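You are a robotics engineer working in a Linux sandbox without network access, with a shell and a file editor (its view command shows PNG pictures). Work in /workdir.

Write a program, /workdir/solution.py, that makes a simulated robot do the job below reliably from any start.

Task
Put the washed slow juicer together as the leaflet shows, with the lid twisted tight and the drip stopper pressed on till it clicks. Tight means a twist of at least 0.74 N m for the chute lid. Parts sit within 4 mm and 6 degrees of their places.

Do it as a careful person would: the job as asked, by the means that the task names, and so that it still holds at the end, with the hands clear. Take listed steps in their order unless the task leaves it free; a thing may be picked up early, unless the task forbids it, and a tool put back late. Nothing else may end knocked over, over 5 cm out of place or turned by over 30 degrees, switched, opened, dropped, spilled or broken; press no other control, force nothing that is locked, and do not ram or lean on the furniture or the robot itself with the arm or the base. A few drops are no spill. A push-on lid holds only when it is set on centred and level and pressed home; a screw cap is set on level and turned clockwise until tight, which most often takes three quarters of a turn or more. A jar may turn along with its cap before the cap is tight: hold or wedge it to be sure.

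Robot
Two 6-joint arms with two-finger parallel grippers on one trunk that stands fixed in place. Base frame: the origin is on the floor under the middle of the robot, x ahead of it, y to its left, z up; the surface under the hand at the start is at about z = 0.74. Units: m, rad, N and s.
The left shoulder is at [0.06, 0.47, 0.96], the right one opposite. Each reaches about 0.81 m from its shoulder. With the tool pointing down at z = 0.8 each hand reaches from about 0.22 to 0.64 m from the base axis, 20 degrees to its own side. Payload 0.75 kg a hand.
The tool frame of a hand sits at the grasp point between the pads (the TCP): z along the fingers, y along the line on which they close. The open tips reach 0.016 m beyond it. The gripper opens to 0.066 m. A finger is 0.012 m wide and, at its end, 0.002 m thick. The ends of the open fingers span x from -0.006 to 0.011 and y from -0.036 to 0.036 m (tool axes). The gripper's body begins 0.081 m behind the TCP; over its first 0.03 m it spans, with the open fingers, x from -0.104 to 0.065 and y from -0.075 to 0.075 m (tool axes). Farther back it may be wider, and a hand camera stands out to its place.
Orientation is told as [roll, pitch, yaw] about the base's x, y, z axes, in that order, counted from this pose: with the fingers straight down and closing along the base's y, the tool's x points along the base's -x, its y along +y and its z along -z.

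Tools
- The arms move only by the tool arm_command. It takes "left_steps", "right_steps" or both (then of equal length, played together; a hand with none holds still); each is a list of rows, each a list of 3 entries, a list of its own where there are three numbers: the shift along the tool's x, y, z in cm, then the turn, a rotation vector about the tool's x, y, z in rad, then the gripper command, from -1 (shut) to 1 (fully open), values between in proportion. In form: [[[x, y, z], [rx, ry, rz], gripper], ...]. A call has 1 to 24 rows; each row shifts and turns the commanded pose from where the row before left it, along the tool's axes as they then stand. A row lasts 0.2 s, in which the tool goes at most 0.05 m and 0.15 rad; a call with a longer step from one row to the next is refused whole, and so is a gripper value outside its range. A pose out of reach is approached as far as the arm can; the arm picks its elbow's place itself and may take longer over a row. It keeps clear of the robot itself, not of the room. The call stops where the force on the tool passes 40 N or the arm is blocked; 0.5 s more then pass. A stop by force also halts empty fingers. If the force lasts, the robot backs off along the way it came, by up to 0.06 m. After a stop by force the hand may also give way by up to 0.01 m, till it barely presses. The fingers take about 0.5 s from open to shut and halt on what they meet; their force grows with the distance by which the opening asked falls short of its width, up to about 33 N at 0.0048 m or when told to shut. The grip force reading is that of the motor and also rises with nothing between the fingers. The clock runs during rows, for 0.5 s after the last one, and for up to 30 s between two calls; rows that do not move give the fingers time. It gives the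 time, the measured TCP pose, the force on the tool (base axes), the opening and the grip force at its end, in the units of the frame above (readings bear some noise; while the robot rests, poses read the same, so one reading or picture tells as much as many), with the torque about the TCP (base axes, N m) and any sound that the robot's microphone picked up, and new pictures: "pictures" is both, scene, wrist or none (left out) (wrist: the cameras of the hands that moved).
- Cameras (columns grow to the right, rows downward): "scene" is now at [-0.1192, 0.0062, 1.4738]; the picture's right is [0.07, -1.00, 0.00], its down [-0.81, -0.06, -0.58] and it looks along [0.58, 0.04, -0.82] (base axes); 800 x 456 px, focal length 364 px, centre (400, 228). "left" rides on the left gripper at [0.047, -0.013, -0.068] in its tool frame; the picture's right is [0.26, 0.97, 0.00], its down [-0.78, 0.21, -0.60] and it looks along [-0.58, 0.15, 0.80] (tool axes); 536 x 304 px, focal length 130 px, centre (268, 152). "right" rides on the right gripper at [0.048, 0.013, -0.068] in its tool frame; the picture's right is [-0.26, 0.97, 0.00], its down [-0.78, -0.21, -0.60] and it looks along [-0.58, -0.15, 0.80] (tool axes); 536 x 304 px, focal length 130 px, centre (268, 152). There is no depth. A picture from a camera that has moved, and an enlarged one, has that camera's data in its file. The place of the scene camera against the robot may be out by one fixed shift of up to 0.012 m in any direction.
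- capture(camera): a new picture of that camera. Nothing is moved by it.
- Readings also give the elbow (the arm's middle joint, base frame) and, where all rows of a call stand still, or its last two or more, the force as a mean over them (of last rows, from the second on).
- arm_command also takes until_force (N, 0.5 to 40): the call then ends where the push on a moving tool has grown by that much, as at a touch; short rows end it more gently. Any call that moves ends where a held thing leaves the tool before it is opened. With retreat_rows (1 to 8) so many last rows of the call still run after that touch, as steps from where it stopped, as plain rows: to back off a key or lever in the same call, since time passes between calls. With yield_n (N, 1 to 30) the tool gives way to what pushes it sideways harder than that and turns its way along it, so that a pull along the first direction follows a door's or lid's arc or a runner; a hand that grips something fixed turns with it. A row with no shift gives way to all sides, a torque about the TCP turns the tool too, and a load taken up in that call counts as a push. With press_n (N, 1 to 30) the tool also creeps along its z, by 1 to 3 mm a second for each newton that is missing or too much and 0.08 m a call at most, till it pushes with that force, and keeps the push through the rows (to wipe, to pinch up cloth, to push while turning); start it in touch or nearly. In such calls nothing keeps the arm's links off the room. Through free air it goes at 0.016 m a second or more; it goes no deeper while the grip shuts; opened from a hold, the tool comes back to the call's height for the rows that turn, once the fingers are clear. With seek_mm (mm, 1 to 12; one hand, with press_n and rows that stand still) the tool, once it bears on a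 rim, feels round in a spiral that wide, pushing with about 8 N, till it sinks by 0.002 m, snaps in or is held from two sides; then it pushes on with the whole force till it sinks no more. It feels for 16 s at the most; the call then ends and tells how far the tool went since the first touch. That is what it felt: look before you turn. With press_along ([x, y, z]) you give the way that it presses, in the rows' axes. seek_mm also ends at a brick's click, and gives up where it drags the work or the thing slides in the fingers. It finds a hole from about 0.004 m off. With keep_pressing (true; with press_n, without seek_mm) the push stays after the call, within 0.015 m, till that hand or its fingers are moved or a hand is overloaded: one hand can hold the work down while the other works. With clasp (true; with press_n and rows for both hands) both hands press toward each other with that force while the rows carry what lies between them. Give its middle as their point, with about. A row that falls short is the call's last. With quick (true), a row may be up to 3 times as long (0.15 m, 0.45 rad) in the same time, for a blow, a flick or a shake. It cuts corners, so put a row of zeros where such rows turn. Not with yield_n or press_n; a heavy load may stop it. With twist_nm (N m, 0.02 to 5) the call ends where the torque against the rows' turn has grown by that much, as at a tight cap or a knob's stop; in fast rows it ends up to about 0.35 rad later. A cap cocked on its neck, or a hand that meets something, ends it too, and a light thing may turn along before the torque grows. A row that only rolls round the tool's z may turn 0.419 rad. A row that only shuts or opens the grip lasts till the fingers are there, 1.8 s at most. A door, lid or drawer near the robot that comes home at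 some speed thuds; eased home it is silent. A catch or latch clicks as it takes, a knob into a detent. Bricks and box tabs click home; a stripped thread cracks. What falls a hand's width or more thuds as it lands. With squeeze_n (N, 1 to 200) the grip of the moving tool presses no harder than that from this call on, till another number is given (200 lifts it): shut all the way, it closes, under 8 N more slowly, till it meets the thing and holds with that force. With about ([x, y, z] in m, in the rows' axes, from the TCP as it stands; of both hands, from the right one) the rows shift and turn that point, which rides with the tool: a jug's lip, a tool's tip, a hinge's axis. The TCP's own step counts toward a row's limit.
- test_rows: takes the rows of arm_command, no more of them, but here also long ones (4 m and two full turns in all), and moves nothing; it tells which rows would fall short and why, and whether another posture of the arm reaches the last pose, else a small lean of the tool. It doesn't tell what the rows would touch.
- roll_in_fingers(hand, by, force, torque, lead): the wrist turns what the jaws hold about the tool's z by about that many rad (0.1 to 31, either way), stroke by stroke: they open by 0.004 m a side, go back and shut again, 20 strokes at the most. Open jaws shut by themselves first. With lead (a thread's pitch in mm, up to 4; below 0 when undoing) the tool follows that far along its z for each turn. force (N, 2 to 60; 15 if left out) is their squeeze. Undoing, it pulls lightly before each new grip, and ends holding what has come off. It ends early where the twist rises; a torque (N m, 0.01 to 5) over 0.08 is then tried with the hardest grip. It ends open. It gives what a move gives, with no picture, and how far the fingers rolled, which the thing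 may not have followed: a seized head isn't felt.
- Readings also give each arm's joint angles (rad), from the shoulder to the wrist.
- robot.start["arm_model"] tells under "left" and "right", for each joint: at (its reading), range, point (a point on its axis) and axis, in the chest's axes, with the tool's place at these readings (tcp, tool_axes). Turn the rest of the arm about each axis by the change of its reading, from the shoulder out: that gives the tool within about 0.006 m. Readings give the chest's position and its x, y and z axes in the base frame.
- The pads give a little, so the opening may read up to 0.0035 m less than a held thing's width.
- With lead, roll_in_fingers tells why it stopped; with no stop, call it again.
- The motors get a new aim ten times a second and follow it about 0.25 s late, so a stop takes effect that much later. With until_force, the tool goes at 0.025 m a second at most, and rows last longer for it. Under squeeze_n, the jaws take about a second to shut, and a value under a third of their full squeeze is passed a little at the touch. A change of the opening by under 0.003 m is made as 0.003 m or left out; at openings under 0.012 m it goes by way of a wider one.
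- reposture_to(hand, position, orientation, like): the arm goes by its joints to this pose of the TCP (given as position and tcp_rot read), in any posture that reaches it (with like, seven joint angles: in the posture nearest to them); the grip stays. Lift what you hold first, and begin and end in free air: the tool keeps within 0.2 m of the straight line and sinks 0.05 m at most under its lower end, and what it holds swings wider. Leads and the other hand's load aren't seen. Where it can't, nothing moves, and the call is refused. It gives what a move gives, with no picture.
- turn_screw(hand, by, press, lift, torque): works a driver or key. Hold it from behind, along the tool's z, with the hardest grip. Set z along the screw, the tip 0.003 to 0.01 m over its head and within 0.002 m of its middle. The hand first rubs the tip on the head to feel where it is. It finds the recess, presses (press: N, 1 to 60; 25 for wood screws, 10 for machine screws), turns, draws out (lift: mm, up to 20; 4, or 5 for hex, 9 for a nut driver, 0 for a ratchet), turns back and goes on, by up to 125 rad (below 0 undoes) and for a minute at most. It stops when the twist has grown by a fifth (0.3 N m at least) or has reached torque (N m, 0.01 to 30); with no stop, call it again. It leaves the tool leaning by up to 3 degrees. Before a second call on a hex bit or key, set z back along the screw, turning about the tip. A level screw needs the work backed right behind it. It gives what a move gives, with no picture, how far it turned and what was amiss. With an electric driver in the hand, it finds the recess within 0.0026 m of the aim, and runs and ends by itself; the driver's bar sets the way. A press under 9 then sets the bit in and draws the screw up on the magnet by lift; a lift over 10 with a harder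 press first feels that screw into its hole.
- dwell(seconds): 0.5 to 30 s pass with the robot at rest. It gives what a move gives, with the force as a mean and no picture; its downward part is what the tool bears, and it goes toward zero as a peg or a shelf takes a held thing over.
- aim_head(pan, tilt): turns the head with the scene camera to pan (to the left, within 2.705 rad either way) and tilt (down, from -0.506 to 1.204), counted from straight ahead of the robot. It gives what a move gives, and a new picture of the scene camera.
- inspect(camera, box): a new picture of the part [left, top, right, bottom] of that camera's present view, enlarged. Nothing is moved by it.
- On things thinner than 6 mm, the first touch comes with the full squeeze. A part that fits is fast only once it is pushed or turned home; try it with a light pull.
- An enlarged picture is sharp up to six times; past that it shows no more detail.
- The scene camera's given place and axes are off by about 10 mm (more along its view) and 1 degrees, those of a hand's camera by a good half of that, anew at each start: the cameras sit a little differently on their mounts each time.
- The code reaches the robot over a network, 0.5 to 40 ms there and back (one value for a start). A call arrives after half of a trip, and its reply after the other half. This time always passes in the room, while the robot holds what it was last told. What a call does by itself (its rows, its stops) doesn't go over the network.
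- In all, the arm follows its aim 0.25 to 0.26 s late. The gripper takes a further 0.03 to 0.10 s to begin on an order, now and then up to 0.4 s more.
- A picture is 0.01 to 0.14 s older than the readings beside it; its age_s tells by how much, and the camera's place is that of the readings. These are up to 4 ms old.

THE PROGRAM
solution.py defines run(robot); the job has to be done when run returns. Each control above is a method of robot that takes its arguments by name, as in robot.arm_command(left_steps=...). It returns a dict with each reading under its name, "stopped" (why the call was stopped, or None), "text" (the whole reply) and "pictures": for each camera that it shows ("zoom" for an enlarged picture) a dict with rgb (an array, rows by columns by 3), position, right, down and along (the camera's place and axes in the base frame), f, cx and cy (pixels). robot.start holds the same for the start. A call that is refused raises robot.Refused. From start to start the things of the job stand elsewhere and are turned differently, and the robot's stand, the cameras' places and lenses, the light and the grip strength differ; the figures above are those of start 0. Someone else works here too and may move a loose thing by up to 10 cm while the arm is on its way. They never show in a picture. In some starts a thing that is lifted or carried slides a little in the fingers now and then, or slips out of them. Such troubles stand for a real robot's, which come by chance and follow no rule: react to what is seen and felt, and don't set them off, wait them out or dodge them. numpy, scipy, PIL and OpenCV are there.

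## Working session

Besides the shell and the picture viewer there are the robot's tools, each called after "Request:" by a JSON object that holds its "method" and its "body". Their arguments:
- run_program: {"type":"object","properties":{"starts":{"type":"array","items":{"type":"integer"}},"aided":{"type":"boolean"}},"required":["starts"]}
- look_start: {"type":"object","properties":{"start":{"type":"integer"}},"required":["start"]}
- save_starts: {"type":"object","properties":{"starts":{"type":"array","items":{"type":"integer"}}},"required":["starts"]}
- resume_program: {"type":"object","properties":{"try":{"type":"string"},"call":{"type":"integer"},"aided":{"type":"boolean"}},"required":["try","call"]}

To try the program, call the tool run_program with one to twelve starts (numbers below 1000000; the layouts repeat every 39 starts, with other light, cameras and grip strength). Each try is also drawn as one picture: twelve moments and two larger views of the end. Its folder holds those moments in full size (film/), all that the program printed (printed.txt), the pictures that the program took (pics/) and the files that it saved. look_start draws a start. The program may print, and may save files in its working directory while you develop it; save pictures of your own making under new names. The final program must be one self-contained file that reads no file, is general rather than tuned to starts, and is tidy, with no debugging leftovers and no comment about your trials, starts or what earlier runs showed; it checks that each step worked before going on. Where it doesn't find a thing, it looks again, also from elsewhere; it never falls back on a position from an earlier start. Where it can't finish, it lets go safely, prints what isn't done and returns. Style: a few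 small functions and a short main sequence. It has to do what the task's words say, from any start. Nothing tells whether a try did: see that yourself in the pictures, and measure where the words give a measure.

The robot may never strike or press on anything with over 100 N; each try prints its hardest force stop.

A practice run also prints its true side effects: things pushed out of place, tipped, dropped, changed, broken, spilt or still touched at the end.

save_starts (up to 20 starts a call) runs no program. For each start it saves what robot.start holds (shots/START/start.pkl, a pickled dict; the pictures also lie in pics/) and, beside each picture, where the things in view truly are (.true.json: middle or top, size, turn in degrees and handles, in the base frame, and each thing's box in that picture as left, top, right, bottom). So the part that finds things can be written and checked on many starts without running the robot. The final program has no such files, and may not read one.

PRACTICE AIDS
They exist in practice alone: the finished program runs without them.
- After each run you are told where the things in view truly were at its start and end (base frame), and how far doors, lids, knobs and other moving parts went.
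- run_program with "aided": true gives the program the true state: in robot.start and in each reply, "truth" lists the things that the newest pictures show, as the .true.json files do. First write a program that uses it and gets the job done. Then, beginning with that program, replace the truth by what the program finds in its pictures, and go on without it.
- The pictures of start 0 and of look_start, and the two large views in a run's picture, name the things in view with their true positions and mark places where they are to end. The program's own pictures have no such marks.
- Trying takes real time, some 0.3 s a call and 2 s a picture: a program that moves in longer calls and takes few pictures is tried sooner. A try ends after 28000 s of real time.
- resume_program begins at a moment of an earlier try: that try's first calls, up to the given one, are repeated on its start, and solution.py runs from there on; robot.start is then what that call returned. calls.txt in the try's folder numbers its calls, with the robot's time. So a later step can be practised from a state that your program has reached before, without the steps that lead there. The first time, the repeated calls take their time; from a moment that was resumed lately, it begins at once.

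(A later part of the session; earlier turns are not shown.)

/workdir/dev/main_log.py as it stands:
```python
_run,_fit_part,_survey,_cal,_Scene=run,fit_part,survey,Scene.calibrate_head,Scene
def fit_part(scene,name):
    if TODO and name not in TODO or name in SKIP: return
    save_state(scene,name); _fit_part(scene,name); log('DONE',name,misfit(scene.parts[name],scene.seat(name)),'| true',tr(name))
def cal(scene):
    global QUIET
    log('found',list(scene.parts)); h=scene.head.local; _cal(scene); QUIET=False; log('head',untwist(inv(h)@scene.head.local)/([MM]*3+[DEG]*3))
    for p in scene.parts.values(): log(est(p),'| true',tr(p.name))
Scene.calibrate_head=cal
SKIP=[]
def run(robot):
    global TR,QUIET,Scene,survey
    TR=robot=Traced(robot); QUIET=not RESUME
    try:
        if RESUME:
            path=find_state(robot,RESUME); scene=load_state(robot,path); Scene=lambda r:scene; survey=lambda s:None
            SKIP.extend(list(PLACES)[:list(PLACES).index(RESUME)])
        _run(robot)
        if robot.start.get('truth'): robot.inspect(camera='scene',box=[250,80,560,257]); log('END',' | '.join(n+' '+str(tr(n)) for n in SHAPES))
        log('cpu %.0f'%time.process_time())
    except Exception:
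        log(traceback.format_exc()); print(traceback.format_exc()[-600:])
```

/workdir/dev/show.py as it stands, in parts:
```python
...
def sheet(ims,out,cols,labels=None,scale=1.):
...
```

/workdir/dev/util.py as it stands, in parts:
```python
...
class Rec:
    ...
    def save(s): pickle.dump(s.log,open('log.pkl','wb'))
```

Request:
{"method": "run_program", "body": {"starts": [30,31,32,33,34,35,36,37,38,156], "aided": false}}

```text
start 30: the program ran to its end; ended at 902 s after 598 calls; force stops 0; side effects: jc lid on the floor; picture: runs/045_start30/film.png
truly, at the start (base frame, m): juicer motor base middle [0.512, 0.121, 0.831], turned -78.0 degrees; juice beaker middle [0.458, -0.062, 0.782], turned -96.0 degrees; pulp pot middle [0.321, -0.063, 0.782], turned -106.0 degrees; froth sieve middle [0.321, 0.126, 0.753], turned -136.0 degrees; juicer drum middle [0.58, 0.348, 0.78], turned -90.0 degrees; shaft seal middle [0.401, 0.309, 0.745], turned -156.0 degrees; wiper cage middle [0.562, 0.511, 0.773], turned 9.0 degrees; strainer basket middle [0.364, 0.554, 0.774], turned 166.0 degrees; juicer auger middle [0.46, -0.196, 0.778], turned -8.0 degrees; fruit hopper middle [0.565, -0.338, 0.763], turned 85.0 degrees; fruit pusher middle [0.361, -0.2, 0.786], turned -2.0 degrees; drip stopper middle [0.418, 0.362, 0.749], turned -75.0 degrees; chute lid middle [0.611, -0.094, 0.777], turned -6.0 degrees
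truly, at the end (base frame, m): juicer motor base middle [0.512, 0.121, 0.831], turned -78.0 degrees; juice beaker middle [0.437, 0.176, 0.794], turned -78.0 degrees; pulp pot middle [0.466, 0.039, 0.795], turned -28.0 degrees; froth sieve middle [0.438, 0.176, 0.836], turned -130.0 degrees; juicer drum middle [0.528, 0.122, 0.9], turned -78.0 degrees; shaft seal middle [0.537, 0.126, 0.871], turned 42.0 degrees; wiper cage middle [0.536, 0.126, 0.899], turned -59.0 degrees; strainer basket middle [0.537, 0.126, 0.9], turned 158.0 degrees; juicer auger middle [0.537, 0.126, 0.914], turned -38.0 degrees; fruit hopper middle [0.565, -0.338, 0.763], turned 85.0 degrees; fruit pusher middle [0.361, -0.2, 0.786], turned -2.0 degrees; drip stopper middle [0.452, 0.168, 0.895], turned -133.0 degrees; chute lid middle [0.179, 0.123, 0.087], turned 135.0 degrees
Stopped: the lid does not go down onto its seat; no grasp takes the lid to its place. Not done: lid, hopper, pusher.

start 31: the program ran to its end; ended at 822 s after 618 calls; force stops 0; side effects: none; picture: runs/045_start31/film.png
truly, at the start (base frame, m): juicer motor base middle [0.391, 0.02, 0.831], turned -93.0 degrees; juice beaker middle [0.402, -0.186, 0.782], turned -79.0 degrees; pulp pot middle [0.262, -0.305, 0.782], turned -23.0 degrees; froth sieve middle [0.273, -0.169, 0.753], turned -91.0 degrees; juicer drum middle [0.438, 0.238, 0.78], turned -89.0 degrees; shaft seal middle [0.266, 0.274, 0.745], turned -60.0 degrees; wiper cage middle [0.513, 0.416, 0.773], turned 1.0 degrees; strainer basket middle [0.349, 0.47, 0.774], turned 104.0 degrees; juicer auger middle [0.639, -0.414, 0.778], turned 113.0 degrees; fruit hopper middle [0.405, -0.347, 0.763], turned -8.0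 degrees; fruit pusher middle [0.306, -0.506, 0.786], turned -7.0 degrees; drip stopper middle [0.231, 0.166, 0.749], turned 7.0 degrees; chute lid middle [0.53, -0.191, 0.777], turned -95.0 degrees
truly, at the end (base frame, m): juicer motor base middle [0.391, 0.02, 0.831], turned -93.0 degrees; juice beaker middle [0.332, 0.093, 0.794], turned -159.0 degrees; pulp pot middle [0.326, -0.046, 0.794], turned -31.0 degrees; froth sieve middle [0.332, 0.093, 0.836], turned -170.0 degrees; juicer drum middle [0.406, 0.019, 0.9], turned -94.0 degrees; shaft seal middle [0.416, 0.019, 0.871], turned 4.0 degrees; strainer basket middle [0.415, 0.02, 0.9], turned 70.0 degrees; fruit hopper middle [0.417, 0.02, 1.014], turned -38.0 degrees; fruit pusher middle [0.418, 0.021, 1.002], turned -27.0 degrees; drip stopper middle [0.346, 0.084, 0.895], turned 146.0 degrees; chute lid middle [0.416, 0.019, 0.965], turned 164.0 degrees
The juicer is put together.

start 32: the program ran to its end; ended at 903 s after 715 calls; force stops 0; side effects: none; picture: runs/045_start32/film.png
truly, at the start (base frame, m): juicer motor base middle [0.54, 0.1, 0.831], turned -80.0 degrees; juice beaker middle [0.717, -0.357, 0.782], turned -122.0 degrees; pulp pot middle [0.492, -0.178, 0.782], turned 9.0 degrees; froth sieve middle [0.327, 0.073, 0.753], turned 56.0 degrees; juicer drum middle [0.58, 0.348, 0.78], turned -90.0 degrees; shaft seal middle [0.386, 0.298, 0.745], turned 132.0 degrees; wiper cage middle [0.605, 0.538, 0.773], turned 99.0 degrees; strainer basket middle [0.415, 0.568, 0.774], turned 6.0 degrees; juicer auger middle [0.612, -0.258, 0.778], turned -81.0 degrees; fruit hopper middle [0.388, -0.361, 0.763], turned -154.0 degrees; fruit pusher middle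 [0.419, -0.142, 0.786], turned -1.0 degrees; drip stopper middle [0.343, 0.204, 0.749], turned 120.0 degrees; chute lid middle [0.643, -0.112, 0.777], turned 1.0 degrees
truly, at the end (base frame, m): juicer motor base middle [0.54, 0.1, 0.831], turned -80.0 degrees; juice beaker middle [0.466, 0.158, 0.794], turned -118.0 degrees; pulp pot middle [0.491, 0.021, 0.794], turned 1.0 degrees; froth sieve middle [0.465, 0.158, 0.836], turned 83.0 degrees; juicer drum middle [0.554, 0.102, 0.9], turned -81.0 degrees; shaft seal middle [0.564, 0.105, 0.871], turned -44.0 degrees; wiper cage middle [0.564, 0.106, 0.899], turned 43.0 degrees; strainer basket middle [0.564, 0.106, 0.9], turned -99.0 degrees; fruit hopper middle [0.564, 0.106, 1.014], turned 109.0 degrees; fruit pusher middle [0.564, 0.105, 1.002], turned 14.0 degrees; drip stopper middle [0.481, 0.153, 0.895], turned 164.0 degrees; chute lid middle [0.564, 0.105, 0.965], turned -75.0 degrees
The juicer is put together.

start 33: the program ran to its end; ended at 892 s after 694 calls; force stops 0; side effects: none; picture: runs/045_start33/film.png
truly, at the start (base frame, m): juicer motor base middle [0.534, 0.061, 0.831], turned -90.0 degrees; juice beaker middle [0.481, -0.123, 0.782], turned -14.0 degrees; pulp pot middle [0.506, -0.245, 0.782], turned -99.0 degrees; froth sieve middle [0.359, -0.085, 0.753], turned -137.0 degrees; juicer drum middle [0.48, 0.298, 0.78], turned 100.0 degrees; shaft seal middle [0.368, 0.048, 0.745], turned 101.0 degrees; wiper cage middle [0.631, 0.491, 0.773], turned 95.0 degrees; strainer basket middle [0.496, 0.48, 0.774], turned 99.0 degrees; juicer auger middle [0.641, -0.387, 0.778], turned 132.0 degrees; fruit hopper middle [0.38, -0.333, 0.763],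 turned -82.0 degrees; fruit pusher middle [0.404, -0.221, 0.786], turned 32.0 degrees; drip stopper middle [0.343, 0.23, 0.749], turned -27.0 degrees; chute lid middle [0.638, -0.165, 0.777], turned -97.0 degrees
truly, at the end (base frame, m): juicer motor base middle [0.534, 0.061, 0.831], turned -90.0 degrees; juice beaker middle [0.47, 0.13, 0.794], turned -81.0 degrees; pulp pot middle [0.472, -0.009, 0.794], turned -82.0 degrees; froth sieve middle [0.471, 0.13, 0.836], turned -119.0 degrees; juicer drum middle [0.549, 0.061, 0.9], turned -90.0 degrees; shaft seal middle [0.559, 0.061, 0.871], turned 57.0 degrees; wiper cage middle [0.559, 0.062, 0.899], turned 14.0 degrees; strainer basket middle [0.56, 0.062, 0.9], turned 13.0 degrees; fruit hopper middle [0.56, 0.063, 1.014], turned -163.0 degrees; fruit pusher middle [0.56, 0.063, 1.002], turned 145.0 degrees; drip stopper middle [0.485, 0.122, 0.895], turned 14.0 degrees; chute lid middle [0.559, 0.062, 0.965], turned -137.0 degrees
The juicer is put together.

start 34: the program ran to its end; ended at 865 s after 600 calls; force stops 0; side effects: none; picture: runs/045_start34/film.png
truly, at the start (base frame, m): juicer motor base middle [0.502, -0.015, 0.831], turned -91.0 degrees; juice beaker middle [0.345, -0.157, 0.782], turned -108.0 degrees; pulp pot middle [0.234, -0.375, 0.782], turned -133.0 degrees; froth sieve middle [0.231, -0.159, 0.753], turned -144.0 degrees; juicer drum middle [0.484, 0.212, 0.78], turned -89.0 degrees; shaft seal middle [0.328, 0.286, 0.745], turned -111.0 degrees; wiper cage middle [0.506, 0.485, 0.773], turned -171.0 degrees; strainer basket middle [0.279, 0.411, 0.774], turned -159.0 degrees; juicer auger middle [0.352, -0.391, 0.778], turned 166.0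 degrees; fruit hopper middle [0.413, -0.526, 0.763], turned 67.0 degrees; fruit pusher middle [0.363, -0.265, 0.786], turned -135.0 degrees; drip stopper middle [0.513, 0.334, 0.749], turned -7.0 degrees; chute lid middle [0.575, -0.271, 0.777], turned -104.0 degrees
truly, at the end (base frame, m): juicer motor base middle [0.502, -0.015, 0.831], turned -91.0 degrees; juice beaker middle [0.44, 0.055, 0.794], turned -68.0 degrees; pulp pot middle [0.438, -0.083, 0.794], turned 16.0 degrees; froth sieve middle [0.442, 0.055, 0.836], turned 100.0 degrees; juicer drum middle [0.517, -0.016, 0.9], turned -93.0 degrees; shaft seal middle [0.526, -0.015, 0.871], turned 63.0 degrees; wiper cage middle [0.527, -0.016, 0.899], turned -147.0 degrees; strainer basket middle [0.526, -0.016, 0.9], turned 50.0 degrees; fruit hopper middle [0.527, -0.015, 1.014], turned -131.0 degrees; fruit pusher middle [0.528, -0.016, 1.002], turned -36.0 degrees; drip stopper middle [0.455, 0.048, 0.895], turned -38.0 degrees; chute lid middle [0.527, -0.015, 0.965], turned -144.0 degrees
The juicer is put together.

start 35: the program ran to its end; ended at 790 s after 593 calls; force stops 0; side effects: none; picture: runs/045_start35/film.png
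truly, at the start (base frame, m): juicer motor base middle [0.445, 0.023, 0.831], turned -92.0 degrees; juice beaker middle [0.437, -0.173, 0.782], turned -71.0 degrees; pulp pot middle [0.342, -0.292, 0.782], turned -102.0 degrees; froth sieve middle [0.28, -0.158, 0.753], turned -163.0 degrees; juicer drum middle [0.456, 0.258, 0.78], turned -87.0 degrees; shaft seal middle [0.221, 0.239, 0.745], turned 104.0 degrees; wiper cage middle [0.457, 0.542, 0.773], turned -41.0 degrees; strainer basket middle [0.305, 0.473, 0.774], turned -11.0 degrees; juicer auger middle [0.633, -0.361, 0.778], turned -117.0 degrees; fruit hopper middle [0.355, -0.425, 0.763], turned -139.0 degrees; fruit pusher middle [0.238, -0.289, 0.786], turned 76.0 degrees; drip stopper middle [0.297, 0.357, 0.749], turned 134.0 degrees; chute lid middle [0.577, -0.192, 0.777], turned -68.0 degrees
truly, at the end (base frame, m): juicer motor base middle [0.445, 0.023, 0.831], turned -92.0 degrees; juice beaker middle [0.384, 0.096, 0.794], turned -57.0 degrees; pulp pot middle [0.38, -0.045, 0.794], turned -85.0 degrees; froth sieve middle [0.384, 0.095, 0.836], turned 122.0 degrees; juicer drum middle [0.46, 0.023, 0.9], turned -93.0 degrees; shaft seal middle [0.47, 0.023, 0.871], turned 165.0 degrees; wiper cage middle [0.47, 0.023, 0.899], turned -52.0 degrees; strainer basket middle [0.471, 0.023, 0.9], turned -141.0 degrees; fruit hopper middle [0.471, 0.023, 1.014], turned 156.0 degrees; fruit pusher middle [0.471, 0.023, 1.002], turned -17.0 degrees; drip stopper middle [0.4, 0.087, 0.895], turned 16.0 degrees; chute lid middle [0.47, 0.024, 0.965], turned -109.0 degrees
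The juicer is put together.

start 36: the program ran to its end; ended at 905 s after 661 calls; force stops 0; side effects: none; picture: runs/045_start36/film.png
truly, at the start (base frame, m): juicer motor base middle [0.463, -0.038, 0.831], turned -100.0 degrees; juice beaker middle [0.38, -0.246, 0.782], turned -101.0 degrees; pulp pot middle [0.268, -0.339, 0.782], turned -15.0 degrees; froth sieve middle [0.277, -0.248, 0.753], turned -174.0 degrees; juicer drum middle [0.538, 0.222, 0.78], turned -90.0 degrees; shaft seal middle [0.262, 0.207, 0.745], turned 45.0 degrees; wiper cage middle [0.548, 0.438, 0.773], turned 169.0 degrees; strainer basket middle [0.36, 0.193, 0.774], turned -165.0 degrees; juicer auger middle [0.612, -0.473, 0.778], turned -94.0 degrees; fruit hopper middle [0.277, -0.48, 0.763], turned 132.0 degrees; fruit pusher middle [0.36, -0.336, 0.786], turned -157.0 degrees; drip stopper middle [0.216, -0.012, 0.749], turned -120.0 degrees; chute lid middle [0.575, -0.268, 0.777], turned -86.0 degrees
truly, at the end (base frame, m): juicer motor base middle [0.463, -0.038, 0.831], turned -100.0 degrees; juice beaker middle [0.414, 0.042, 0.794], turned -93.0 degrees; pulp pot middle [0.39, -0.097, 0.794], turned -56.0 degrees; froth sieve middle [0.416, 0.041, 0.836], turned 98.0 degrees; juicer drum middle [0.477, -0.041, 0.9], turned -100.0 degrees; shaft seal middle [0.487, -0.041, 0.871], turned 89.0 degrees; wiper cage middle [0.487, -0.041, 0.899], turned 175.0 degrees; strainer basket middle [0.486, -0.042, 0.9], turned -101.0 degrees; juicer auger middle [0.487, -0.041, 0.914], turned -52.0 degrees; fruit hopper middle [0.487, -0.041, 1.014], turned 77.0 degrees; fruit pusher middle [0.487, -0.041, 1.002], turned -76.0 degrees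; drip stopper middle [0.424, 0.03, 0.895], turned 7.0 degrees; chute lid middle [0.487, -0.041, 0.965], turned -132.0 degrees
The juicer is put together.

start 37: the program ran to its end; ended at 882 s after 708 calls; force stops 0; side effects: none; picture: runs/045_start37/film.png
truly, at the start (base frame, m): juicer motor base middle [0.519, 0.013, 0.831], turned -91.0 degrees; juice beaker middle [0.455, -0.18, 0.782], turned 43.0 degrees; pulp pot middle [0.368, -0.292, 0.782], turned -179.0 degrees; froth sieve middle [0.306, -0.196, 0.753], turned -109.0 degrees; juicer drum middle [0.533, 0.269, 0.78], turned -95.0 degrees; shaft seal middle [0.346, 0.283, 0.745], turned 99.0 degrees; wiper cage middle [0.579, 0.461, 0.773], turned 22.0 degrees; strainer basket middle [0.338, 0.395, 0.774], turned -133.0 degrees; juicer auger middle [0.631, -0.416, 0.778], turned -139.0 degrees; fruit hopper middle [0.465, -0.453, 0.763], turned -152.0 degrees; fruit pusher middle [0.279, -0.38, 0.786], turned 40.0 degrees; drip stopper middle [0.443, 0.433, 0.749], turned -171.0 degrees; chute lid middle [0.642, -0.21, 0.777], turned 8.0 degrees
truly, at the end (base frame, m): juicer motor base middle [0.519, 0.013, 0.831], turned -91.0 degrees; juice beaker middle [0.458, 0.084, 0.794], turned -60.0 degrees; pulp pot middle [0.457, -0.057, 0.794], turned -165.0 degrees; froth sieve middle [0.458, 0.085, 0.836], turned 147.0 degrees; juicer drum middle [0.534, 0.012, 0.9], turned -91.0 degrees; shaft seal middle [0.544, 0.013, 0.871], turned -80.0 degrees; wiper cage middle [0.544, 0.014, 0.899], turned 27.0 degrees; strainer basket middle [0.545, 0.014, 0.9], turned 102.0 degrees; juicer auger middle [0.543, 0.013, 0.914], turned -66.0 degrees; fruit hopper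 middle [0.544, 0.014, 1.014], turned 157.0 degrees; fruit pusher middle [0.544, 0.014, 1.002], turned -39.0 degrees; drip stopper middle [0.471, 0.075, 0.895], turned -146.0 degrees; chute lid middle [0.544, 0.014, 0.965], turned -102.0 degrees
The juicer is put together.

start 38: the program ran to its end; ended at 755 s after 575 calls; force stops 0; side effects: none; picture: runs/045_start38/film.png
truly, at the start (base frame, m): juicer motor base middle [0.515, -0.021, 0.831], turned -65.0 degrees; juice beaker middle [0.529, -0.229, 0.782], turned -105.0 degrees; pulp pot middle [0.368, -0.221, 0.782], turned 127.0 degrees; froth sieve middle [0.309, -0.123, 0.753], turned -152.0 degrees; juicer drum middle [0.599, 0.259, 0.78], turned 5.0 degrees; shaft seal middle [0.438, 0.187, 0.745], turned -153.0 degrees; wiper cage middle [0.471, 0.449, 0.773], turned 15.0 degrees; strainer basket middle [0.35, 0.266, 0.774], turned 92.0 degrees; juicer auger middle [0.599, -0.507, 0.778], turned -67.0 degrees; fruit hopper middle [0.424, -0.41, 0.763], turned 91.0 degrees; fruit pusher middle [0.318, 0.048, 0.786], turned 28.0 degrees; drip stopper middle [0.328, 0.151, 0.749], turned 150.0 degrees; chute lid middle [0.653, -0.282, 0.777], turned 0.0 degrees
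truly, at the end (base frame, m): juicer motor base middle [0.515, -0.021, 0.831], turned -65.0 degrees; juice beaker middle [0.429, 0.016, 0.794], turned -110.0 degrees; pulp pot middle [0.486, -0.112, 0.794], turned 133.0 degrees; froth sieve middle [0.429, 0.016, 0.836], turned 178.0 degrees; juicer drum middle [0.528, -0.015, 0.9], turned -66.0 degrees; shaft seal middle [0.537, -0.01, 0.871], turned -36.0 degrees; wiper cage middle [0.537, -0.009, 0.899], turned 68.0 degrees; strainer basket middle [0.537, -0.009, 0.9], turned 171.0 degrees; juicer auger middle [0.537, -0.011, 0.914], turned -62.0 degrees; fruit hopper middle [0.537, -0.009, 1.014], turned 28.0 degrees; fruit pusher middle [0.537, -0.008, 1.002], turned 70.0 degrees; drip stopper middle [0.445, 0.015, 0.895], turned 109.0 degrees; chute lid middle [0.537, -0.01, 0.965], turned -96.0 degrees
The juicer is put together.

start 156: the program ran to its end; ended at 832 s after 605 calls; force stops 0; side effects: none; picture: runs/045_start156/film.png
truly, at the start (base frame, m): juicer motor base middle [0.466, 0.007, 0.831], turned -78.0 degrees; juice beaker middle [0.324, -0.361, 0.782], turned -112.0 degrees; pulp pot middle [0.418, -0.272, 0.782], turned -81.0 degrees; froth sieve middle [0.295, -0.214, 0.753], turned 96.0 degrees; juicer drum middle [0.489, 0.238, 0.78], turned -90.0 degrees; shaft seal middle [0.268, 0.168, 0.745], turned -39.0 degrees; wiper cage middle [0.455, 0.417, 0.773], turned -9.0 degrees; strainer basket middle [0.315, 0.44, 0.774], turned -11.0 degrees; juicer auger middle [0.591, -0.358, 0.778], turned 65.0 degrees; fruit hopper middle [0.454, -0.445, 0.763], turned -109.0 degrees; fruit pusher middle [0.286, 0.017, 0.786], turned 72.0 degrees; drip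 stopper middle [0.232, 0.099, 0.749], turned -14.0 degrees; chute lid middle [0.579, -0.225, 0.777], turned -93.0 degrees
truly, at the end (base frame, m): juicer motor base middle [0.466, 0.007, 0.831], turned -78.0 degrees; juice beaker middle [0.39, 0.062, 0.794], turned -177.0 degrees; pulp pot middle [0.419, -0.074, 0.794], turned -51.0 degrees; froth sieve middle [0.39, 0.062, 0.836], turned 22.0 degrees; juicer drum middle [0.48, 0.009, 0.9], turned -80.0 degrees; shaft seal middle [0.489, 0.012, 0.871], turned 142.0 degrees; wiper cage middle [0.489, 0.013, 0.899], turned -113.0 degrees; strainer basket middle [0.49, 0.014, 0.9], turned -9.0 degrees; juicer auger middle [0.489, 0.012, 0.914], turned 80.0 degrees; fruit hopper middle [0.491, 0.012, 1.014], turned -157.0 degrees; fruit pusher middle [0.492, 0.012, 1.002], turned 19.0 degrees; drip stopper middle [0.406, 0.058, 0.895], turned 159.0 degrees; chute lid middle [0.49, 0.013, 0.965], turned 169.0 degrees
The juicer is put together.
```

```bash
cd /workdir; ls runs/045_start30 runs/045_start30/film; tail -130 runs/045_start30/calls.txt | cut -c1-170 | awk 'NR%1==0' | grep -v inspect | head -90
```

```text
runs/045_start30:
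calls.txt
film
film.png
pics
printed.txt
solution.py

runs/045_start30/film:
00_0s.png
01_35s.png
02_71s.png
03_94s.png
04_128s.png
05_186s.png
06_265s.png
07_371s.png
08_473s.png
09_594s.png
10_835s.png
11_902s.png
469 648.2 s arm_command
472 652.1 s arm_command
475 655.9 s arm_command
476 656.7 s arm_command
477 657.9 s arm_command
478 658.6 s arm_command
479 659.4 s arm_command
480 660.1 s arm_command
481 660.9 s arm_command
484 664.0 s arm_command
487 667.1 s arm_command
488 667.8 s arm_command
489 668.6 s arm_command
490 669.4 s arm_command
493 672.2 s arm_command
494 673.0 s arm_command
495 673.7 s arm_command
496 674.5 s arm_command
499 678.0 s arm_command
500 678.8 s arm_command
501 679.5 s arm_command
502 680.3 s arm_command
503 681.1 s arm_command
504 682.5 s arm_command
505 683.2 s arm_command
506 684.0 s arm_command
507 684.7 s arm_command
508 685.5 s arm_command
511 690.0 s arm_command
514 693.2 s arm_command
515 693.9 s arm_command
516 694.7 s arm_command
517 695.4 s arm_command
520 699.3 s arm_command
521 700.1 s arm_command
522 700.9 s arm_command
523 701.7 s arm_command
524 702.4 s arm_command
525 703.6 s arm_command
526 704.3 s arm_command
527 705.0 s arm_command
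528 705.8 s arm_command
529 706.5 s arm_command
532 709.8 s arm_command
535 713.0 s arm_command
536 713.8 s arm_command
537 714.5 s arm_command
538 715.3 s arm_command
539 716.0 s arm_command
542 719.4 s arm_command
543 720.2 s arm_command
544 721.3 s arm_command
545 722.0 s arm_command
546 722.8 s arm_command
547 723.5 s arm_command
548 724.3 s arm_command
551 727.8 s arm_command
554 731.4 s arm_command
555 732.2 s arm_command
556 733.0 s arm_command
557 733.8 s arm_command
558 734.5 s arm_command
559 735.9 s arm_command
560 736.6 s arm_command
561 737.4 s arm_command
562 738.1 s arm_command
563 738.9 s arm_command
566 743.5 s arm_command
567 744.4 s arm_command
570 749.0 s arm_command
571 752.8 s arm_command
574 755.6 s arm_command
575 756.4 s arm_command
576 757.3 s arm_command
577 758.9 s arm_command
578 762.7 s arm_command
579 766.1 s arm_command
584 794.4 s arm_command
588 804.6 s arm_command
```

View /workdir/runs/045_start30/film.png

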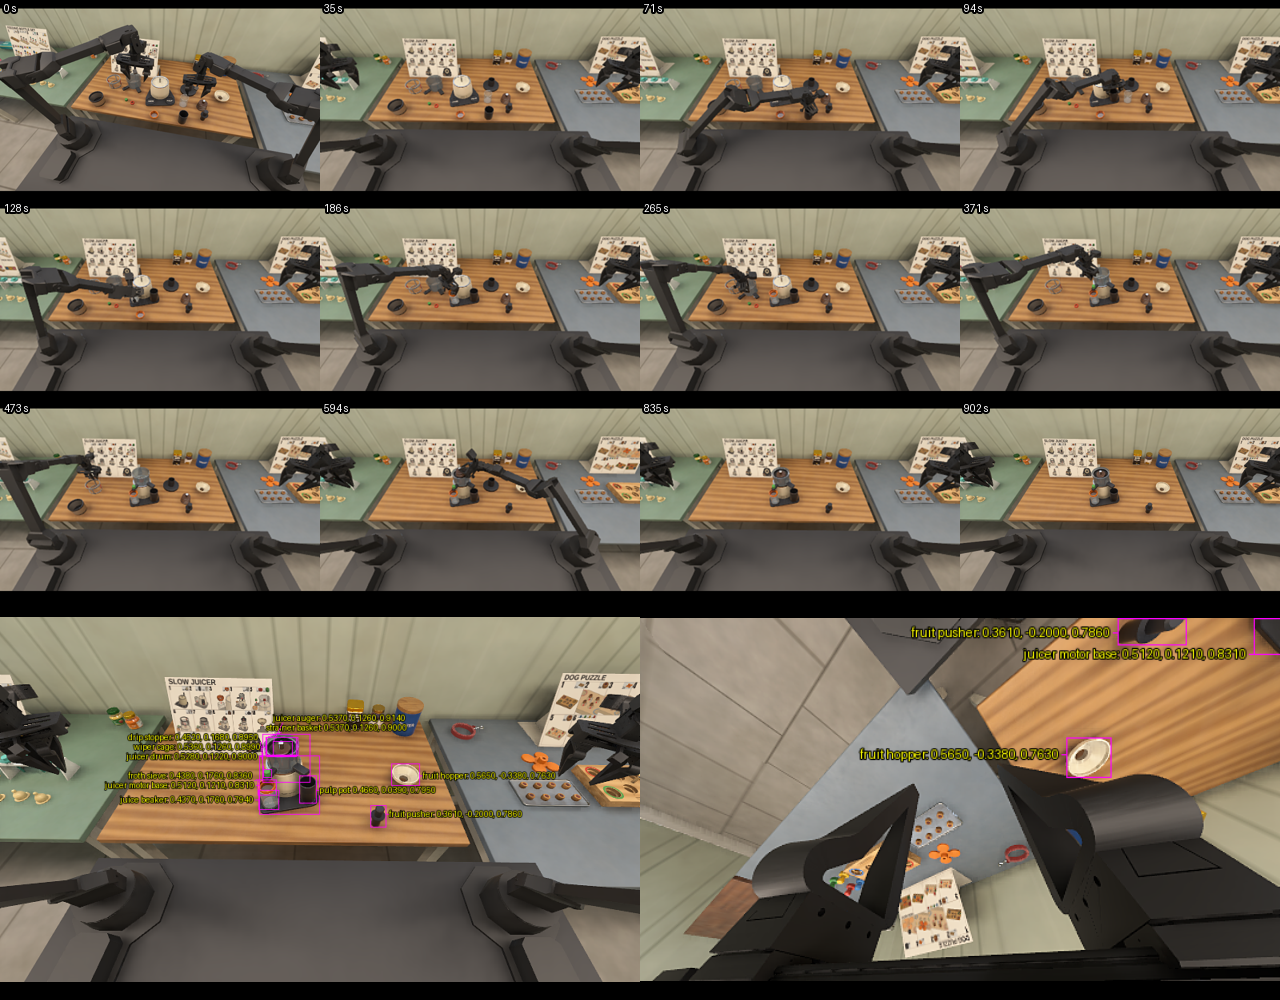

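Request:
{"method": "save_starts", "body": {"starts": [30,32,33,37]}}

```text
shots/30: start.pkl, pics/000_scene.true.json, pics/000_right.true.json, pics/000_left.true.json
shots/32: start.pkl, pics/000_scene.true.json, pics/000_right.true.json, pics/000_left.true.json
shots/33: start.pkl, pics/000_scene.true.json, pics/000_right.true.json, pics/000_left.true.json
shots/37: start.pkl, pics/000_scene.true.json, pics/000_right.true.json, pics/000_left.true.json
```

```bash
cd /workdir; export OMP_NUM_THREADS=1 OPENBLAS_NUM_THREADS=1; cat dev/replay.py; cat dev/sheet.py; ls runs/045_start30/pics | tail -5; grep -c inspect runs/045_start30/calls.txt
```

```text
# replay.py RUN [picture numbers before which the held thing leaves the tool]: runs the logging build on the pictures of an unaided try
import sys,json,glob,os,re; sys.path.insert(0,'/workdir/dev'); import util, numpy as np
from PIL import Image
from scipy.spatial.transform import Rotation as Rot
run=sys.argv[1]; stops=dict(map(int,a.split(':')) for a in sys.argv[2:])
out='/tmp/replay_'+run; os.makedirs(out,exist_ok=True); os.chdir(out); [os.remove(f) for f in glob.glob('*')]
src='\n\n'.join(open(f).read() for f in sorted(glob.glob('/workdir/src/*.py')))+'\n'+open('/workdir/dev/hooks.py').read()+'\nRESUME=None\nTODO=None\n'+open('/workdir/dev/main_log.py').read()
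G={}; exec(compile(src,'s.py','exec'),G); inv,pose,cam=G['inv'],G['pose'],G['camera_pose']
def pic(f):
    d=json.load(open(f[:-4]+'.json')); d['rgb']=np.array(Image.open(f).convert('RGB')); return d
P=f'/workdir/runs/{run}/pics/'
class Robot:
    Refused=ValueError
    def __init__(s):
        import pickle
        st=run.split('start')[1]; s.start=pickle.load(open(f'/workdir/shots/{st}/start.pkl','rb'))
        s.start['pictures']={k:pic(P+f'000_{k}.png') for k in('left','right','scene')}
        s.r={k:v for k,v in s.start.items() if k!='pictures'}; s.r.update(text='',stopped=None); s.start['text']=''
        s.files=[f for f in sorted(glob.glob(P+'*.png')) if '/000_' not in f]; s.cmd={}; s.w=0; s.A={}
        s.mount={h:inv(pose(*util.pose(s.r,h)))@cam(s.start['pictures'][h]) for h in('left','right')}
    def arm_command(s,**k):
        h='left' if 'left_steps' in k else 'right'; p,R=s.cmd.get(h) or util.pose(s.r,h); s.r['stopped']=None
        n=int(os.path.basename(s.files[0])[:3]) if s.files else -1
        stop=n in stops and len(k[h+'_steps'])>8 and k[h+'_steps'][0][2]==-1 and s.w
        if stop: k[h+'_steps']=k[h+'_steps'][:stops[n]]
        A=s.A.setdefault(h,G['Arm'](s,h,1 if h=='left' else -1))
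        for d,v,g in k[h+'_steps']:
            p=p+R@np.array(d)/100; R=R@util.rv2R(v); s.r['time']+=.2
            aim=A.joints(pose(p,R)); A.q=A.q.clip(aim-G['SLACK'],aim+G['SLACK'])
        s.cmd[h]=p,R; T=A.links(A.q)[2]; p,R=T[:3,3],T[:3,:3]; n=int(os.path.basename(s.files[0])[:3]) if s.files else -1
        if s.files:
            T=cam(json.load(open(s.files[0][:-4]+'.json')))@inv(s.mount[h])
            if np.linalg.norm(T[:3,3]-p)<0.025: p,R=T[:3,3],T[:3,:3]; A.q=A.joints(T)
        if stop:
            s.r['stopped']='the held thing left the tool'; s.w=0; s.cmd.pop(h)
        s.r[h+'_position']=p; s.r[h+'_tcp_rot']=Rot.from_matrix(R@util.D).as_euler('xyz'); s.r[h+'_grip_width']=max((g+1)*.033,s.w if g==-1 else 0)
        return dict(s.r)
    def next(s,camera):
        f=s.files.pop(0); d=pic(f); head=np.linalg.norm(np.array(d['position'])-s.start['pictures']['scene']['position'])<0.15
        G['log']('   picture',os.path.basename(f)[:3]) if camera!='scene' else 0
        assert head==(camera=='scene'),('out of step at',f); return d
    def aim_head(s,**k): return dict(s.r,pictures={'scene':s.next('scene')})
    def inspect(s,camera,box): return dict(s.r,pictures={'zoom':s.next(camera)})
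rb=Robot(); g=G['grasp']
def grasp(arm,part): rb.w=(arm.hold.grip.width-2.6*(arm.hold.grip.width>10))/1e3; g(arm,part)
G['grasp']=grasp
if os.environ.get('PATCH'): exec(open(os.environ['PATCH']).read(),G)
G['run'](rb)
import sys, glob, os
from PIL import Image, ImageDraw
run=sys.argv[1]; lo=int(sys.argv[2]); hi=int(sys.argv[3]); cols=int(sys.argv[4]) if len(sys.argv)>4 else 6
fs=[f for f in sorted(glob.glob(f'runs/{run}/pics/*.png')) if lo<=int(os.path.basename(f)[:3])<=hi]
W=1500//cols; H=int(W*0.75)
im=Image.new('RGB',(W*cols,H*((len(fs)+cols-1)//cols)))
for i,f in enumerate(fs):
    p=Image.open(f).convert('RGB'); p.thumbnail((W,H)); im.paste(p,(i%cols*W,i//cols*H)); ImageDraw.Draw(im).text((i%cols*W+2,i//cols*H+2),os.path.basename(f)[:3],fill=(255,255,0))
im.save('view/sheet.jpg',quality=88); print(im.size,len(fs))
643_zoom.png
645_zoom.json
645_zoom.png
646_zoom.json
646_zoom.png
316
```

```bash
cd /workdir; export OMP_NUM_THREADS=1 OPENBLAS_NUM_THREADS=1; (timeout 900 python3 dev/replay.py 045_start30 > /tmp/rep30.txt 2>&1 &) ; ls runs/045_start30/pics/*.png | wc -l; ls runs/045_start30/pics/*.png | tail -62 | xargs -n1 basename | tr '\n' ' '; python3 dev/sheet.py 045_start30 520 646 8
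```

```text
320
490_zoom.png 491_zoom.png 492_zoom.png 495_zoom.png 496_zoom.png 497_zoom.png 498_zoom.png 506_zoom.png 507_zoom.png 509_zoom.png 510_zoom.png 512_zoom.png 513_zoom.png 515_zoom.png 516_zoom.png 525_zoom.png 526_zoom.png 528_zoom.png 529_zoom.png 534_zoom.png 535_zoom.png 540_zoom.png 541_zoom.png 552_zoom.png 553_zoom.png 555_zoom.png 556_zoom.png 562_zoom.png 563_zoom.png 574_zoom.png 575_zoom.png 577_zoom.png 578_zoom.png 584_zoom.png 585_zoom.png 593_zoom.png 594_zoom.png 596_zoom.png 597_zoom.png 609_zoom.png 610_zoom.png 613_zoom.png 614_zoom.png 617_zoom.png 618_zoom.png 625_zoom.png 626_zoom.png 627_zoom.png 628_zoom.png 631_zoom.png 632_zoom.png 633_zoom.png 635_zoom.png 636_zoom.png 638_zoom.png 639_zoom.png 640_zoom.png 641_zoom.png 642_zoom.png 643_zoom.png 645_zoom.png 646_zoom.png (1496, 840) 47
```

View /workdir/view/sheet.jpg

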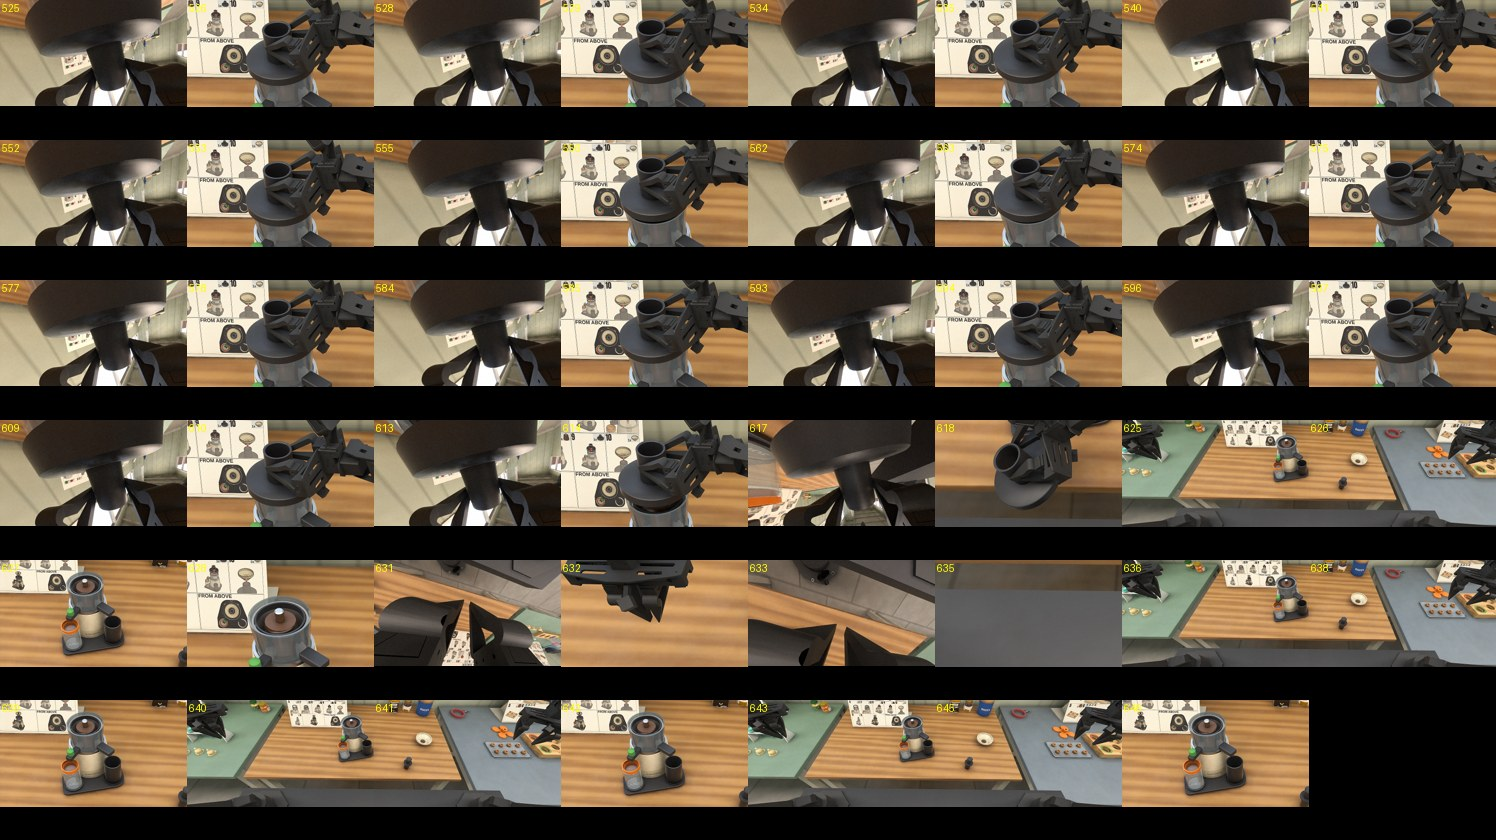

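```bash
cd /workdir; python3 - <<'E'
from PIL import Image
P='runs/045_start30/pics/%d_zoom.png'
ids=[516,526,553,575,594,610]
im=Image.new('RGB',(1500,1000))
for i,n in enumerate(ids):
    p=Image.open(P%n).convert('RGB').crop((220,60,620,456)).resize((500,495)); im.paste(p,(i%3*500,i//3*500))
im.save('view/sheet.jpg',quality=90)
E
cat src/f_plan.py; tail -3 /tmp/replay_045_start30/log.txt | cut -c1-200
```

```text
# ---------------------------------------------------------------- planning grasps and ways

# A grip closes on a width at a height of the part, this far (depth) beyond the TCP and this far (low) towards the
# fingers' lower edge. With a radius it pinches the wall. Soft parts are held gently; a snug grip opens only a little.
Grip = collections.namedtuple("Grip", "height width depth leans radius slope cost low soft snug", defaults=[0] * 6)
Hold = collections.namedtuple("Hold", "grip pose away cost")
Plan = collections.namedtuple("Plan", "cost arm hold take put drop")
LOW, HIGH, ANY = range(10, 56, 6), range(30, 76, 5), range(10, 89, 6)
CUP = [Grip(64, 58, 3, ANY), Grip(76, 3, 8, range(5, 36, 6), 27.5, cost=5)]
GRIPS = {
    "pot": CUP,
    "beaker": CUP,
    "sieve": [Grip(22, 58, 11, LOW)],
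    "drum": [Grip(67, 3.4, 5, LOW, 57.5, 4.4)],
    "seal": [Grip(6.5, 30, 12.5, range(6, 50, 2), low=2, soft=True)],
    "stopper": [Grip(12, 22, 10.5, ANY, soft=True)],
    "cage": [Grip(61.5, 4, 11, LOW, 52)],
    "basket": [Grip(62.5, 3.4, 11, LOW, 46.7, 4.4), Grip(65.5, 3.4, 13, LOW, 46.9, 4.4, cost=9, snug=True),
               Grip(64.5, 3.4, 16, LOW[2:6], 46.8, 4.4, cost=15, low=4.5, snug=True)],
    "auger": [Grip(67, 17.8, 8, range(15, 81, 5))],
    "lid": [Grip(55, 51, 2, HIGH), Grip(64, 51, 10, range(50, 76, 5), cost=6)],
    "hopper": [Grip(41.5, 3.2, 11, HIGH, 50.4)],
    "pusher": [Grip(80, 29, 6, range(30, 91, 5))],
}
FINGERTIPS = [Grip(0, 0, 16, LOW, low=4.5)]
CHUTE_FOOT = [Grip(16 + 5.9 * math.sin(a * DEG) + 11 * math.cos(a * DEG), 51, 5, [a]) for a in range(15, 61, 5)]

# The steps of the leaflet. A part's place is on another part, at a seat. On the way down the hand halts to look and
# correct: so high, so far back, to within so much. Where the fingers don't fit beside it, a part may slide the last
# bit. Flipped, the hand has its camera on top, from where it sees the shaft through the seal. A part is let go if it
# has come within the leeway: sideways, upward and tilted.
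Place = collections.namedtuple("Place", "on seat halts slide spare flips leeway",
                               defaults=(0, 2.5, (0, 1), (4.5, 4, 7)))
PLACES = {
    "pot": Place("base", (*PULP, 12.2), [(24, 0, 5), (10, 0, 1.8)]),
    "beaker": Place("base", (*JUICE, 12.2), [(24, 0, 5), (10, 0, 1.8)]),
    "sieve": Place("beaker", (0, 0, 70.5), [(32, 0, 5), (18, 0, 2)]),
    "drum": Place("base", (0, 0, 121.3), [(75, 0, 3), (45, 0, 2), (12, 0, 1.5)]),
    "stopper": Place("drum", (*PEG, 25), [(28, 0, 4), (11.5, 0, 1)]),
    "seal": Place("base", (0, 0, 125.5), [(88, 25, 6), (56, 6, 4), (36, 0, 0.8)], 55, 1.2, [1], (3, 16, 16)),
    "cage": Place("drum", (0, 0, 4.2), [(88, 0, 4), (45, 0, 2), (0, 0, 2)], 28),
    "basket": Place("cage", (0, 0, 0), [(88, 0, 3), (45, 0, 1.8), (0, 0, 0.8)], 28),
    "auger": Place("base", (0, 0, 134.5), [(78, 0, 4), (46, 0, 2), (29, 0, 1.3)], 20),
    "lid": Place("drum", (0, 0, 67), [(36, 0, 5), (17, 0, 1.3)]),
    "hopper": Place("lid", (0, 0, 62), [(32, 0, 5), (18, 0, 1.3)]),
    "pusher": Place("hopper", (0, 0, -35), [(92, 22, 6), (56, 0, 1.8)], 20),
}
ON_TABLE = Place(None, None, [(30, 0, 15)])
PAD = 3  # the middle of the pads, in mm along the tool's x
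STANDOFF = 60 * MM
ROOMY = 25 * MM
ROUND = spin(Z, np.arange(0, 360, 12) * DEG)


class Room:
    """What stands in an arm's way, as a cloud of points. Farther out than edge, nothing is known."""

    def __init__(self, arm, bodies, edge):
        self.arm, self.edge = arm, edge
        self.points = np.concatenate([apply(body.T, piece.surface((3 if body.name in SHAPES else 15) * MM))
                                      for body in bodies for piece in body.shape])
        self.tree = cKDTree(self.points)
        self.open_hand = np.concatenate([block.surface(0.01) + (0, side * OPEN / 2, 0) for side, body in
                                         zip((0, 1, -1), (arm.hand, *arm.fingers)) for block in body.shape])

    def trunk_gap(self, q):
        """The robot itself keeps the hand, taken as open and where its joints read, well clear of the trunk."""
        return TRUNK[0].distance(apply(self.arm.links(q, np.zeros(15))[2], self.open_hand)).min() - 6 * MM

    def gap_of(self, block, T, floor=TABLE):
        near = self.points[self.tree.query_ball_point(apply(T, block.middle), block.size + ROOMY)]
        corners = apply(T, block.corners)
        return min(block.distance(apply(inv(T), near)).min(initial=ROOMY),
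                   corners[:, 2].min() - floor, self.edge - corners[:, 0].max())

    def gap(self, T, opening, load=None):
        """The least room round the hand at a tool pose; what is far from the tips counts as larger."""
        arm, q = self.arm, self.arm.joints(T)
        gaps = [self.gap_of(block, T) - 5 * MM for block in arm.hand.shape]
        gaps += [self.gap_of(arm.fore.shape[0], arm.links(q)[1]) - 5 * MM, self.trunk_gap(q)]
        for finger, side in zip(arm.fingers, (1, -1)):
            at = T @ pose((0, side * opening / 2, 0))
            gaps += [self.gap_of(finger.shape[0], at, floor=0), self.gap_of(finger.shape[1], at) - MM]
        if load:
            gaps.append(self.gap_of(hull_of(load.name), T @ load.local))
        return min(gaps)


@functools.cache
def hull_of(name):
    points = np.concatenate([piece.surface(3 * MM) for piece in SHAPES[name]])
    directions = np.concatenate([ring(1, z, 1) for z in (-3, -0.2, 0.2, 3)])
    return Block(points[np.unique((points @ directions.T).argmax(0))] / MM)


def wide(grip):
    """The opening on the way to a part."""
    return min(OPEN, (grip.width + (8 if grip.snug else 20)) * MM)


def loose(grip):
    """The opening that lets a part go."""
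    return min(OPEN, (grip.width + (3 if grip.soft else 8)) * MM)


def backed_off(T, hold, by=STANDOFF):
    return T @ pose(by * hold.away)


def holds(grips, headings=(0,), flips=(0, 1)):
    """The tool poses that these grips allow, in the part's own frame."""
    for grip in grips:
        sides, dearer = ((1, -1), 1 / 15) if grip.radius else ((0,), 1 / 30)
        for heading, side, lean, flip in itertools.product(headings, sides, grip.leans, flips):
            T = (spin(Z, heading * DEG) @ pose((0, side * grip.radius * MM, grip.height * MM))
                 @ spin(X, -side * grip.slope * DEG) @ spin(Y, -lean * DEG) @ DOWN @ spin(Z, flip * np.pi)
                 @ pose((-(PAD + grip.low * (1 - 2 * flip)) * MM, 0, -grip.depth * MM)))
            yield Hold(grip, T, T[2, :3] if grip.radius else -UP, grip.cost + flip / 2 + lean * dearer)


def crowding(gap):
    return 6 * max(1 - gap / 0.015, 0) ** 2 if gap > 2 * MM else np.inf


def taking(room, hold, T):
    """The cost of taking a part with the tool at T. Nothing else may come between the fingers."""
    opening = wide(hold.grip)
    if apply(T, fingertips(opening))[:, 2].min() < TABLE - MM:
        return np.inf, 0
    gap = min(room.gap(backed_off(T, hold, by), opening) for by in (0, 0.02, STANDOFF))
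    if gap > 2 * MM and min(room.gap(T, width) for width in np.linspace(hold.grip.width * MM, opening, 4)[:3]) < MM:
        return np.inf, 0
    return crowding(gap), 0


def halted(T, height, back=0, *_):
    """The tool's pose at a halt: so many mm above its end, and so many back towards the wrist."""
    return T + np.pad((height * UP - back * unit(T[..., :3, 2] * [1, 1, 0]))[..., None] * MM,
                      [(0, 0)] * (T.ndim - 2) + [(0, 1), (3, 0)])


def putting(room, hold, T, place):
    """The cost of setting a part down with the tool at T, and the height in mm from which it must slide home."""
    drop, opening = 0, loose(hold.grip)
    while (gap := room.gap(halted(T, drop), opening)) < place.spare * MM:
        drop += max(1, place.spare - gap / MM)
        if drop > place.slide:
            return np.inf, 0
    gaps = [gap, room.gap(backed_off(halted(T, drop), hold, 0.02), opening)]
    gaps += [room.gap(halted(T, *halt), opening) for halt in place.halts if halt[0] > drop]
    return crowding(min(gaps) + 8 * MM * (place.slide > 0 and min(gaps) > MM)) + drop / 3, drop


def cheapest(poses, strains, judge, most=np.inf):
    best = (np.inf, None, 0)
    for k in np.argsort(strains):
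        if strains[k] >= min(best[0] - 0.3, strains.min() + most):
            break
        cost, drop = judge(poses[k])
        if strains[k] + cost < best[0]:
            best = (strains[k] + cost, poses[k], drop)
    return best


def plan_move(rooms, name, here, there, place):
    """The best way to take a part from here to there in one grasp, or None."""
    turns, headings = (ROUND[:1], range(0, 360, 12)) if name == "drum" else (ROUND, [0])
    grips = GRIPS[name]
    if lean_of(there) > 20 * DEG:
        grips = [grip if grip.radius else grip._replace(leans=range(50, 141, 10)) for grip in grips]
    options = []
    for room, hold in itertools.product(rooms, holds(grips, headings, place.flips)):
        takes, puts, strain = here @ turns @ hold.pose, there @ turns @ hold.pose, room.arm.strain
        at_put = strain(np.array([backed_off(puts, hold), *(halted(puts, *halt) for halt in place.halts)])).max(0)
        at_take = strain(np.array([takes, halted(takes, 40), backed_off(takes, hold)])).max(0)
        options.append((hold.cost + at_take.min() + at_put.min(), room, hold, takes, at_take, puts, at_put))
    best = Plan(np.inf, *[None] * 5)
    for bound, room, hold, takes, at_take, puts, at_put in sorted(options, key=lambda option: option[0]):
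        if bound >= best.cost - 0.3:
            break
        put_cost, put, drop = cheapest(puts, at_put, lambda T: putting(room, hold, T, place), best.cost - bound)
        if hold.cost + put_cost + at_take.min() < best.cost:
            take_cost, take, _ = cheapest(takes, at_take, lambda T: taking(room, hold, T))
            if hold.cost + put_cost + take_cost < best.cost:
                best = Plan(hold.cost + put_cost + take_cost, room.arm, hold, take, put, drop)
    return best if best.arm else None


def plan_touch(rooms, grips, point, sweep=(0,)):
    """The best arm and hold to work at a point, with the tool's poses while it turns there through a sweep."""
    best = Plan(np.inf, *[None] * 5)
    for room, hold in itertools.product(rooms, holds(grips)):
        strokes = pose(point) @ ROUND[:, None] @ spin(Z, np.array(sweep)) @ hold.pose
        strains = room.arm.strain(np.array([strokes, backed_off(strokes, hold, 0.04)])).max((0, 2)) + hold.cost
        strains[np.ptp(room.arm.joints(strokes), axis=1).max(1) > 2.5] = np.inf
        if strains.min() < best.cost:
            opening = wide(hold.grip) if hold.grip.width else 0
            cost, stroke, _ = cheapest(strokes, strains, lambda poses: (
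                crowding(min(room.gap(T, opening) for T in poses[::2]) + 2 * MM), 0))
            if cost < best.cost:
                best = Plan(cost, room.arm, hold, stroke, None, 0)
    if not best.arm:
        raise Trouble("neither hand gets there")
    return best


def raised(arm, q, by):
    """The same tool pose higher up, drawn in as far as the reach asks."""
    T = shifted(arm.links(q)[2], by * UP)
    wrist = arm.wrist(T)
    excess = np.linalg.norm(wrist[:2]) - math.sqrt(max(REACH ** 2 - wrist[2] ** 2, 0.01))
    return arm.joints(shifted(T, -max(excess, 0) * unit(wrist * [1, 1, 0]))).clip(LOWEST, HIGHEST) if by else q


def plan_way(room, goal):
    """Joint readings that lead the hand, and what it holds, clear of everything to a goal."""
    arm = room.arm
    ends = arm.links(np.array([arm.q, goal]))[2]
    opening = max(arm.width, 0 if arm.held else arm.opening)
    at_ends = np.array([room.gap(T, opening, arm.held) for T in ends])

    @functools.cache
    def clear(a, b, care):
        for T in RANDOM.permutation(arm.links(np.linspace(a, b, 3 + int(np.abs(np.subtract(a, b)).sum() / 0.1)))[2]):
            away = np.linalg.norm((ends - T)[:, :3, 3], axis=1)
            if room.gap(T, opening, arm.held) < min(0.018 * care, *(at_ends - 1.5 * MM / care + 0.1 * care * away)):
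                return False
        return True

    up, down = ([raised(arm, q, by) for by in (0, 0.03, 0.07, 0.12, 0.2, 0.3)] for q in (arm.q, goal))
    ways = [(up[:a + 1], down[b::-1]) for a, b in sorted(itertools.product(range(6), repeat=2), key=sum)]
    detours = [(a + [(raised(arm, (a[-1] + b[0]) / 2, 0.1) + RANDOM.normal(0, 0.4, 6)).clip(LOWEST, HIGHEST)], b)
               for a, b in ways * 2]
    for care, tries in ((1, ways), (0.5, ways), (0.5, detours), (0.25, ways + detours)):
        for a, b in tries:
            way = [tuple(q) for q in a + b]
            if all(clear(a, b, care) for a, b in zip(way, way[1:])):
                return np.array(way[1:])
    raise Trouble(f"the {arm.name} arm finds no free way")
```

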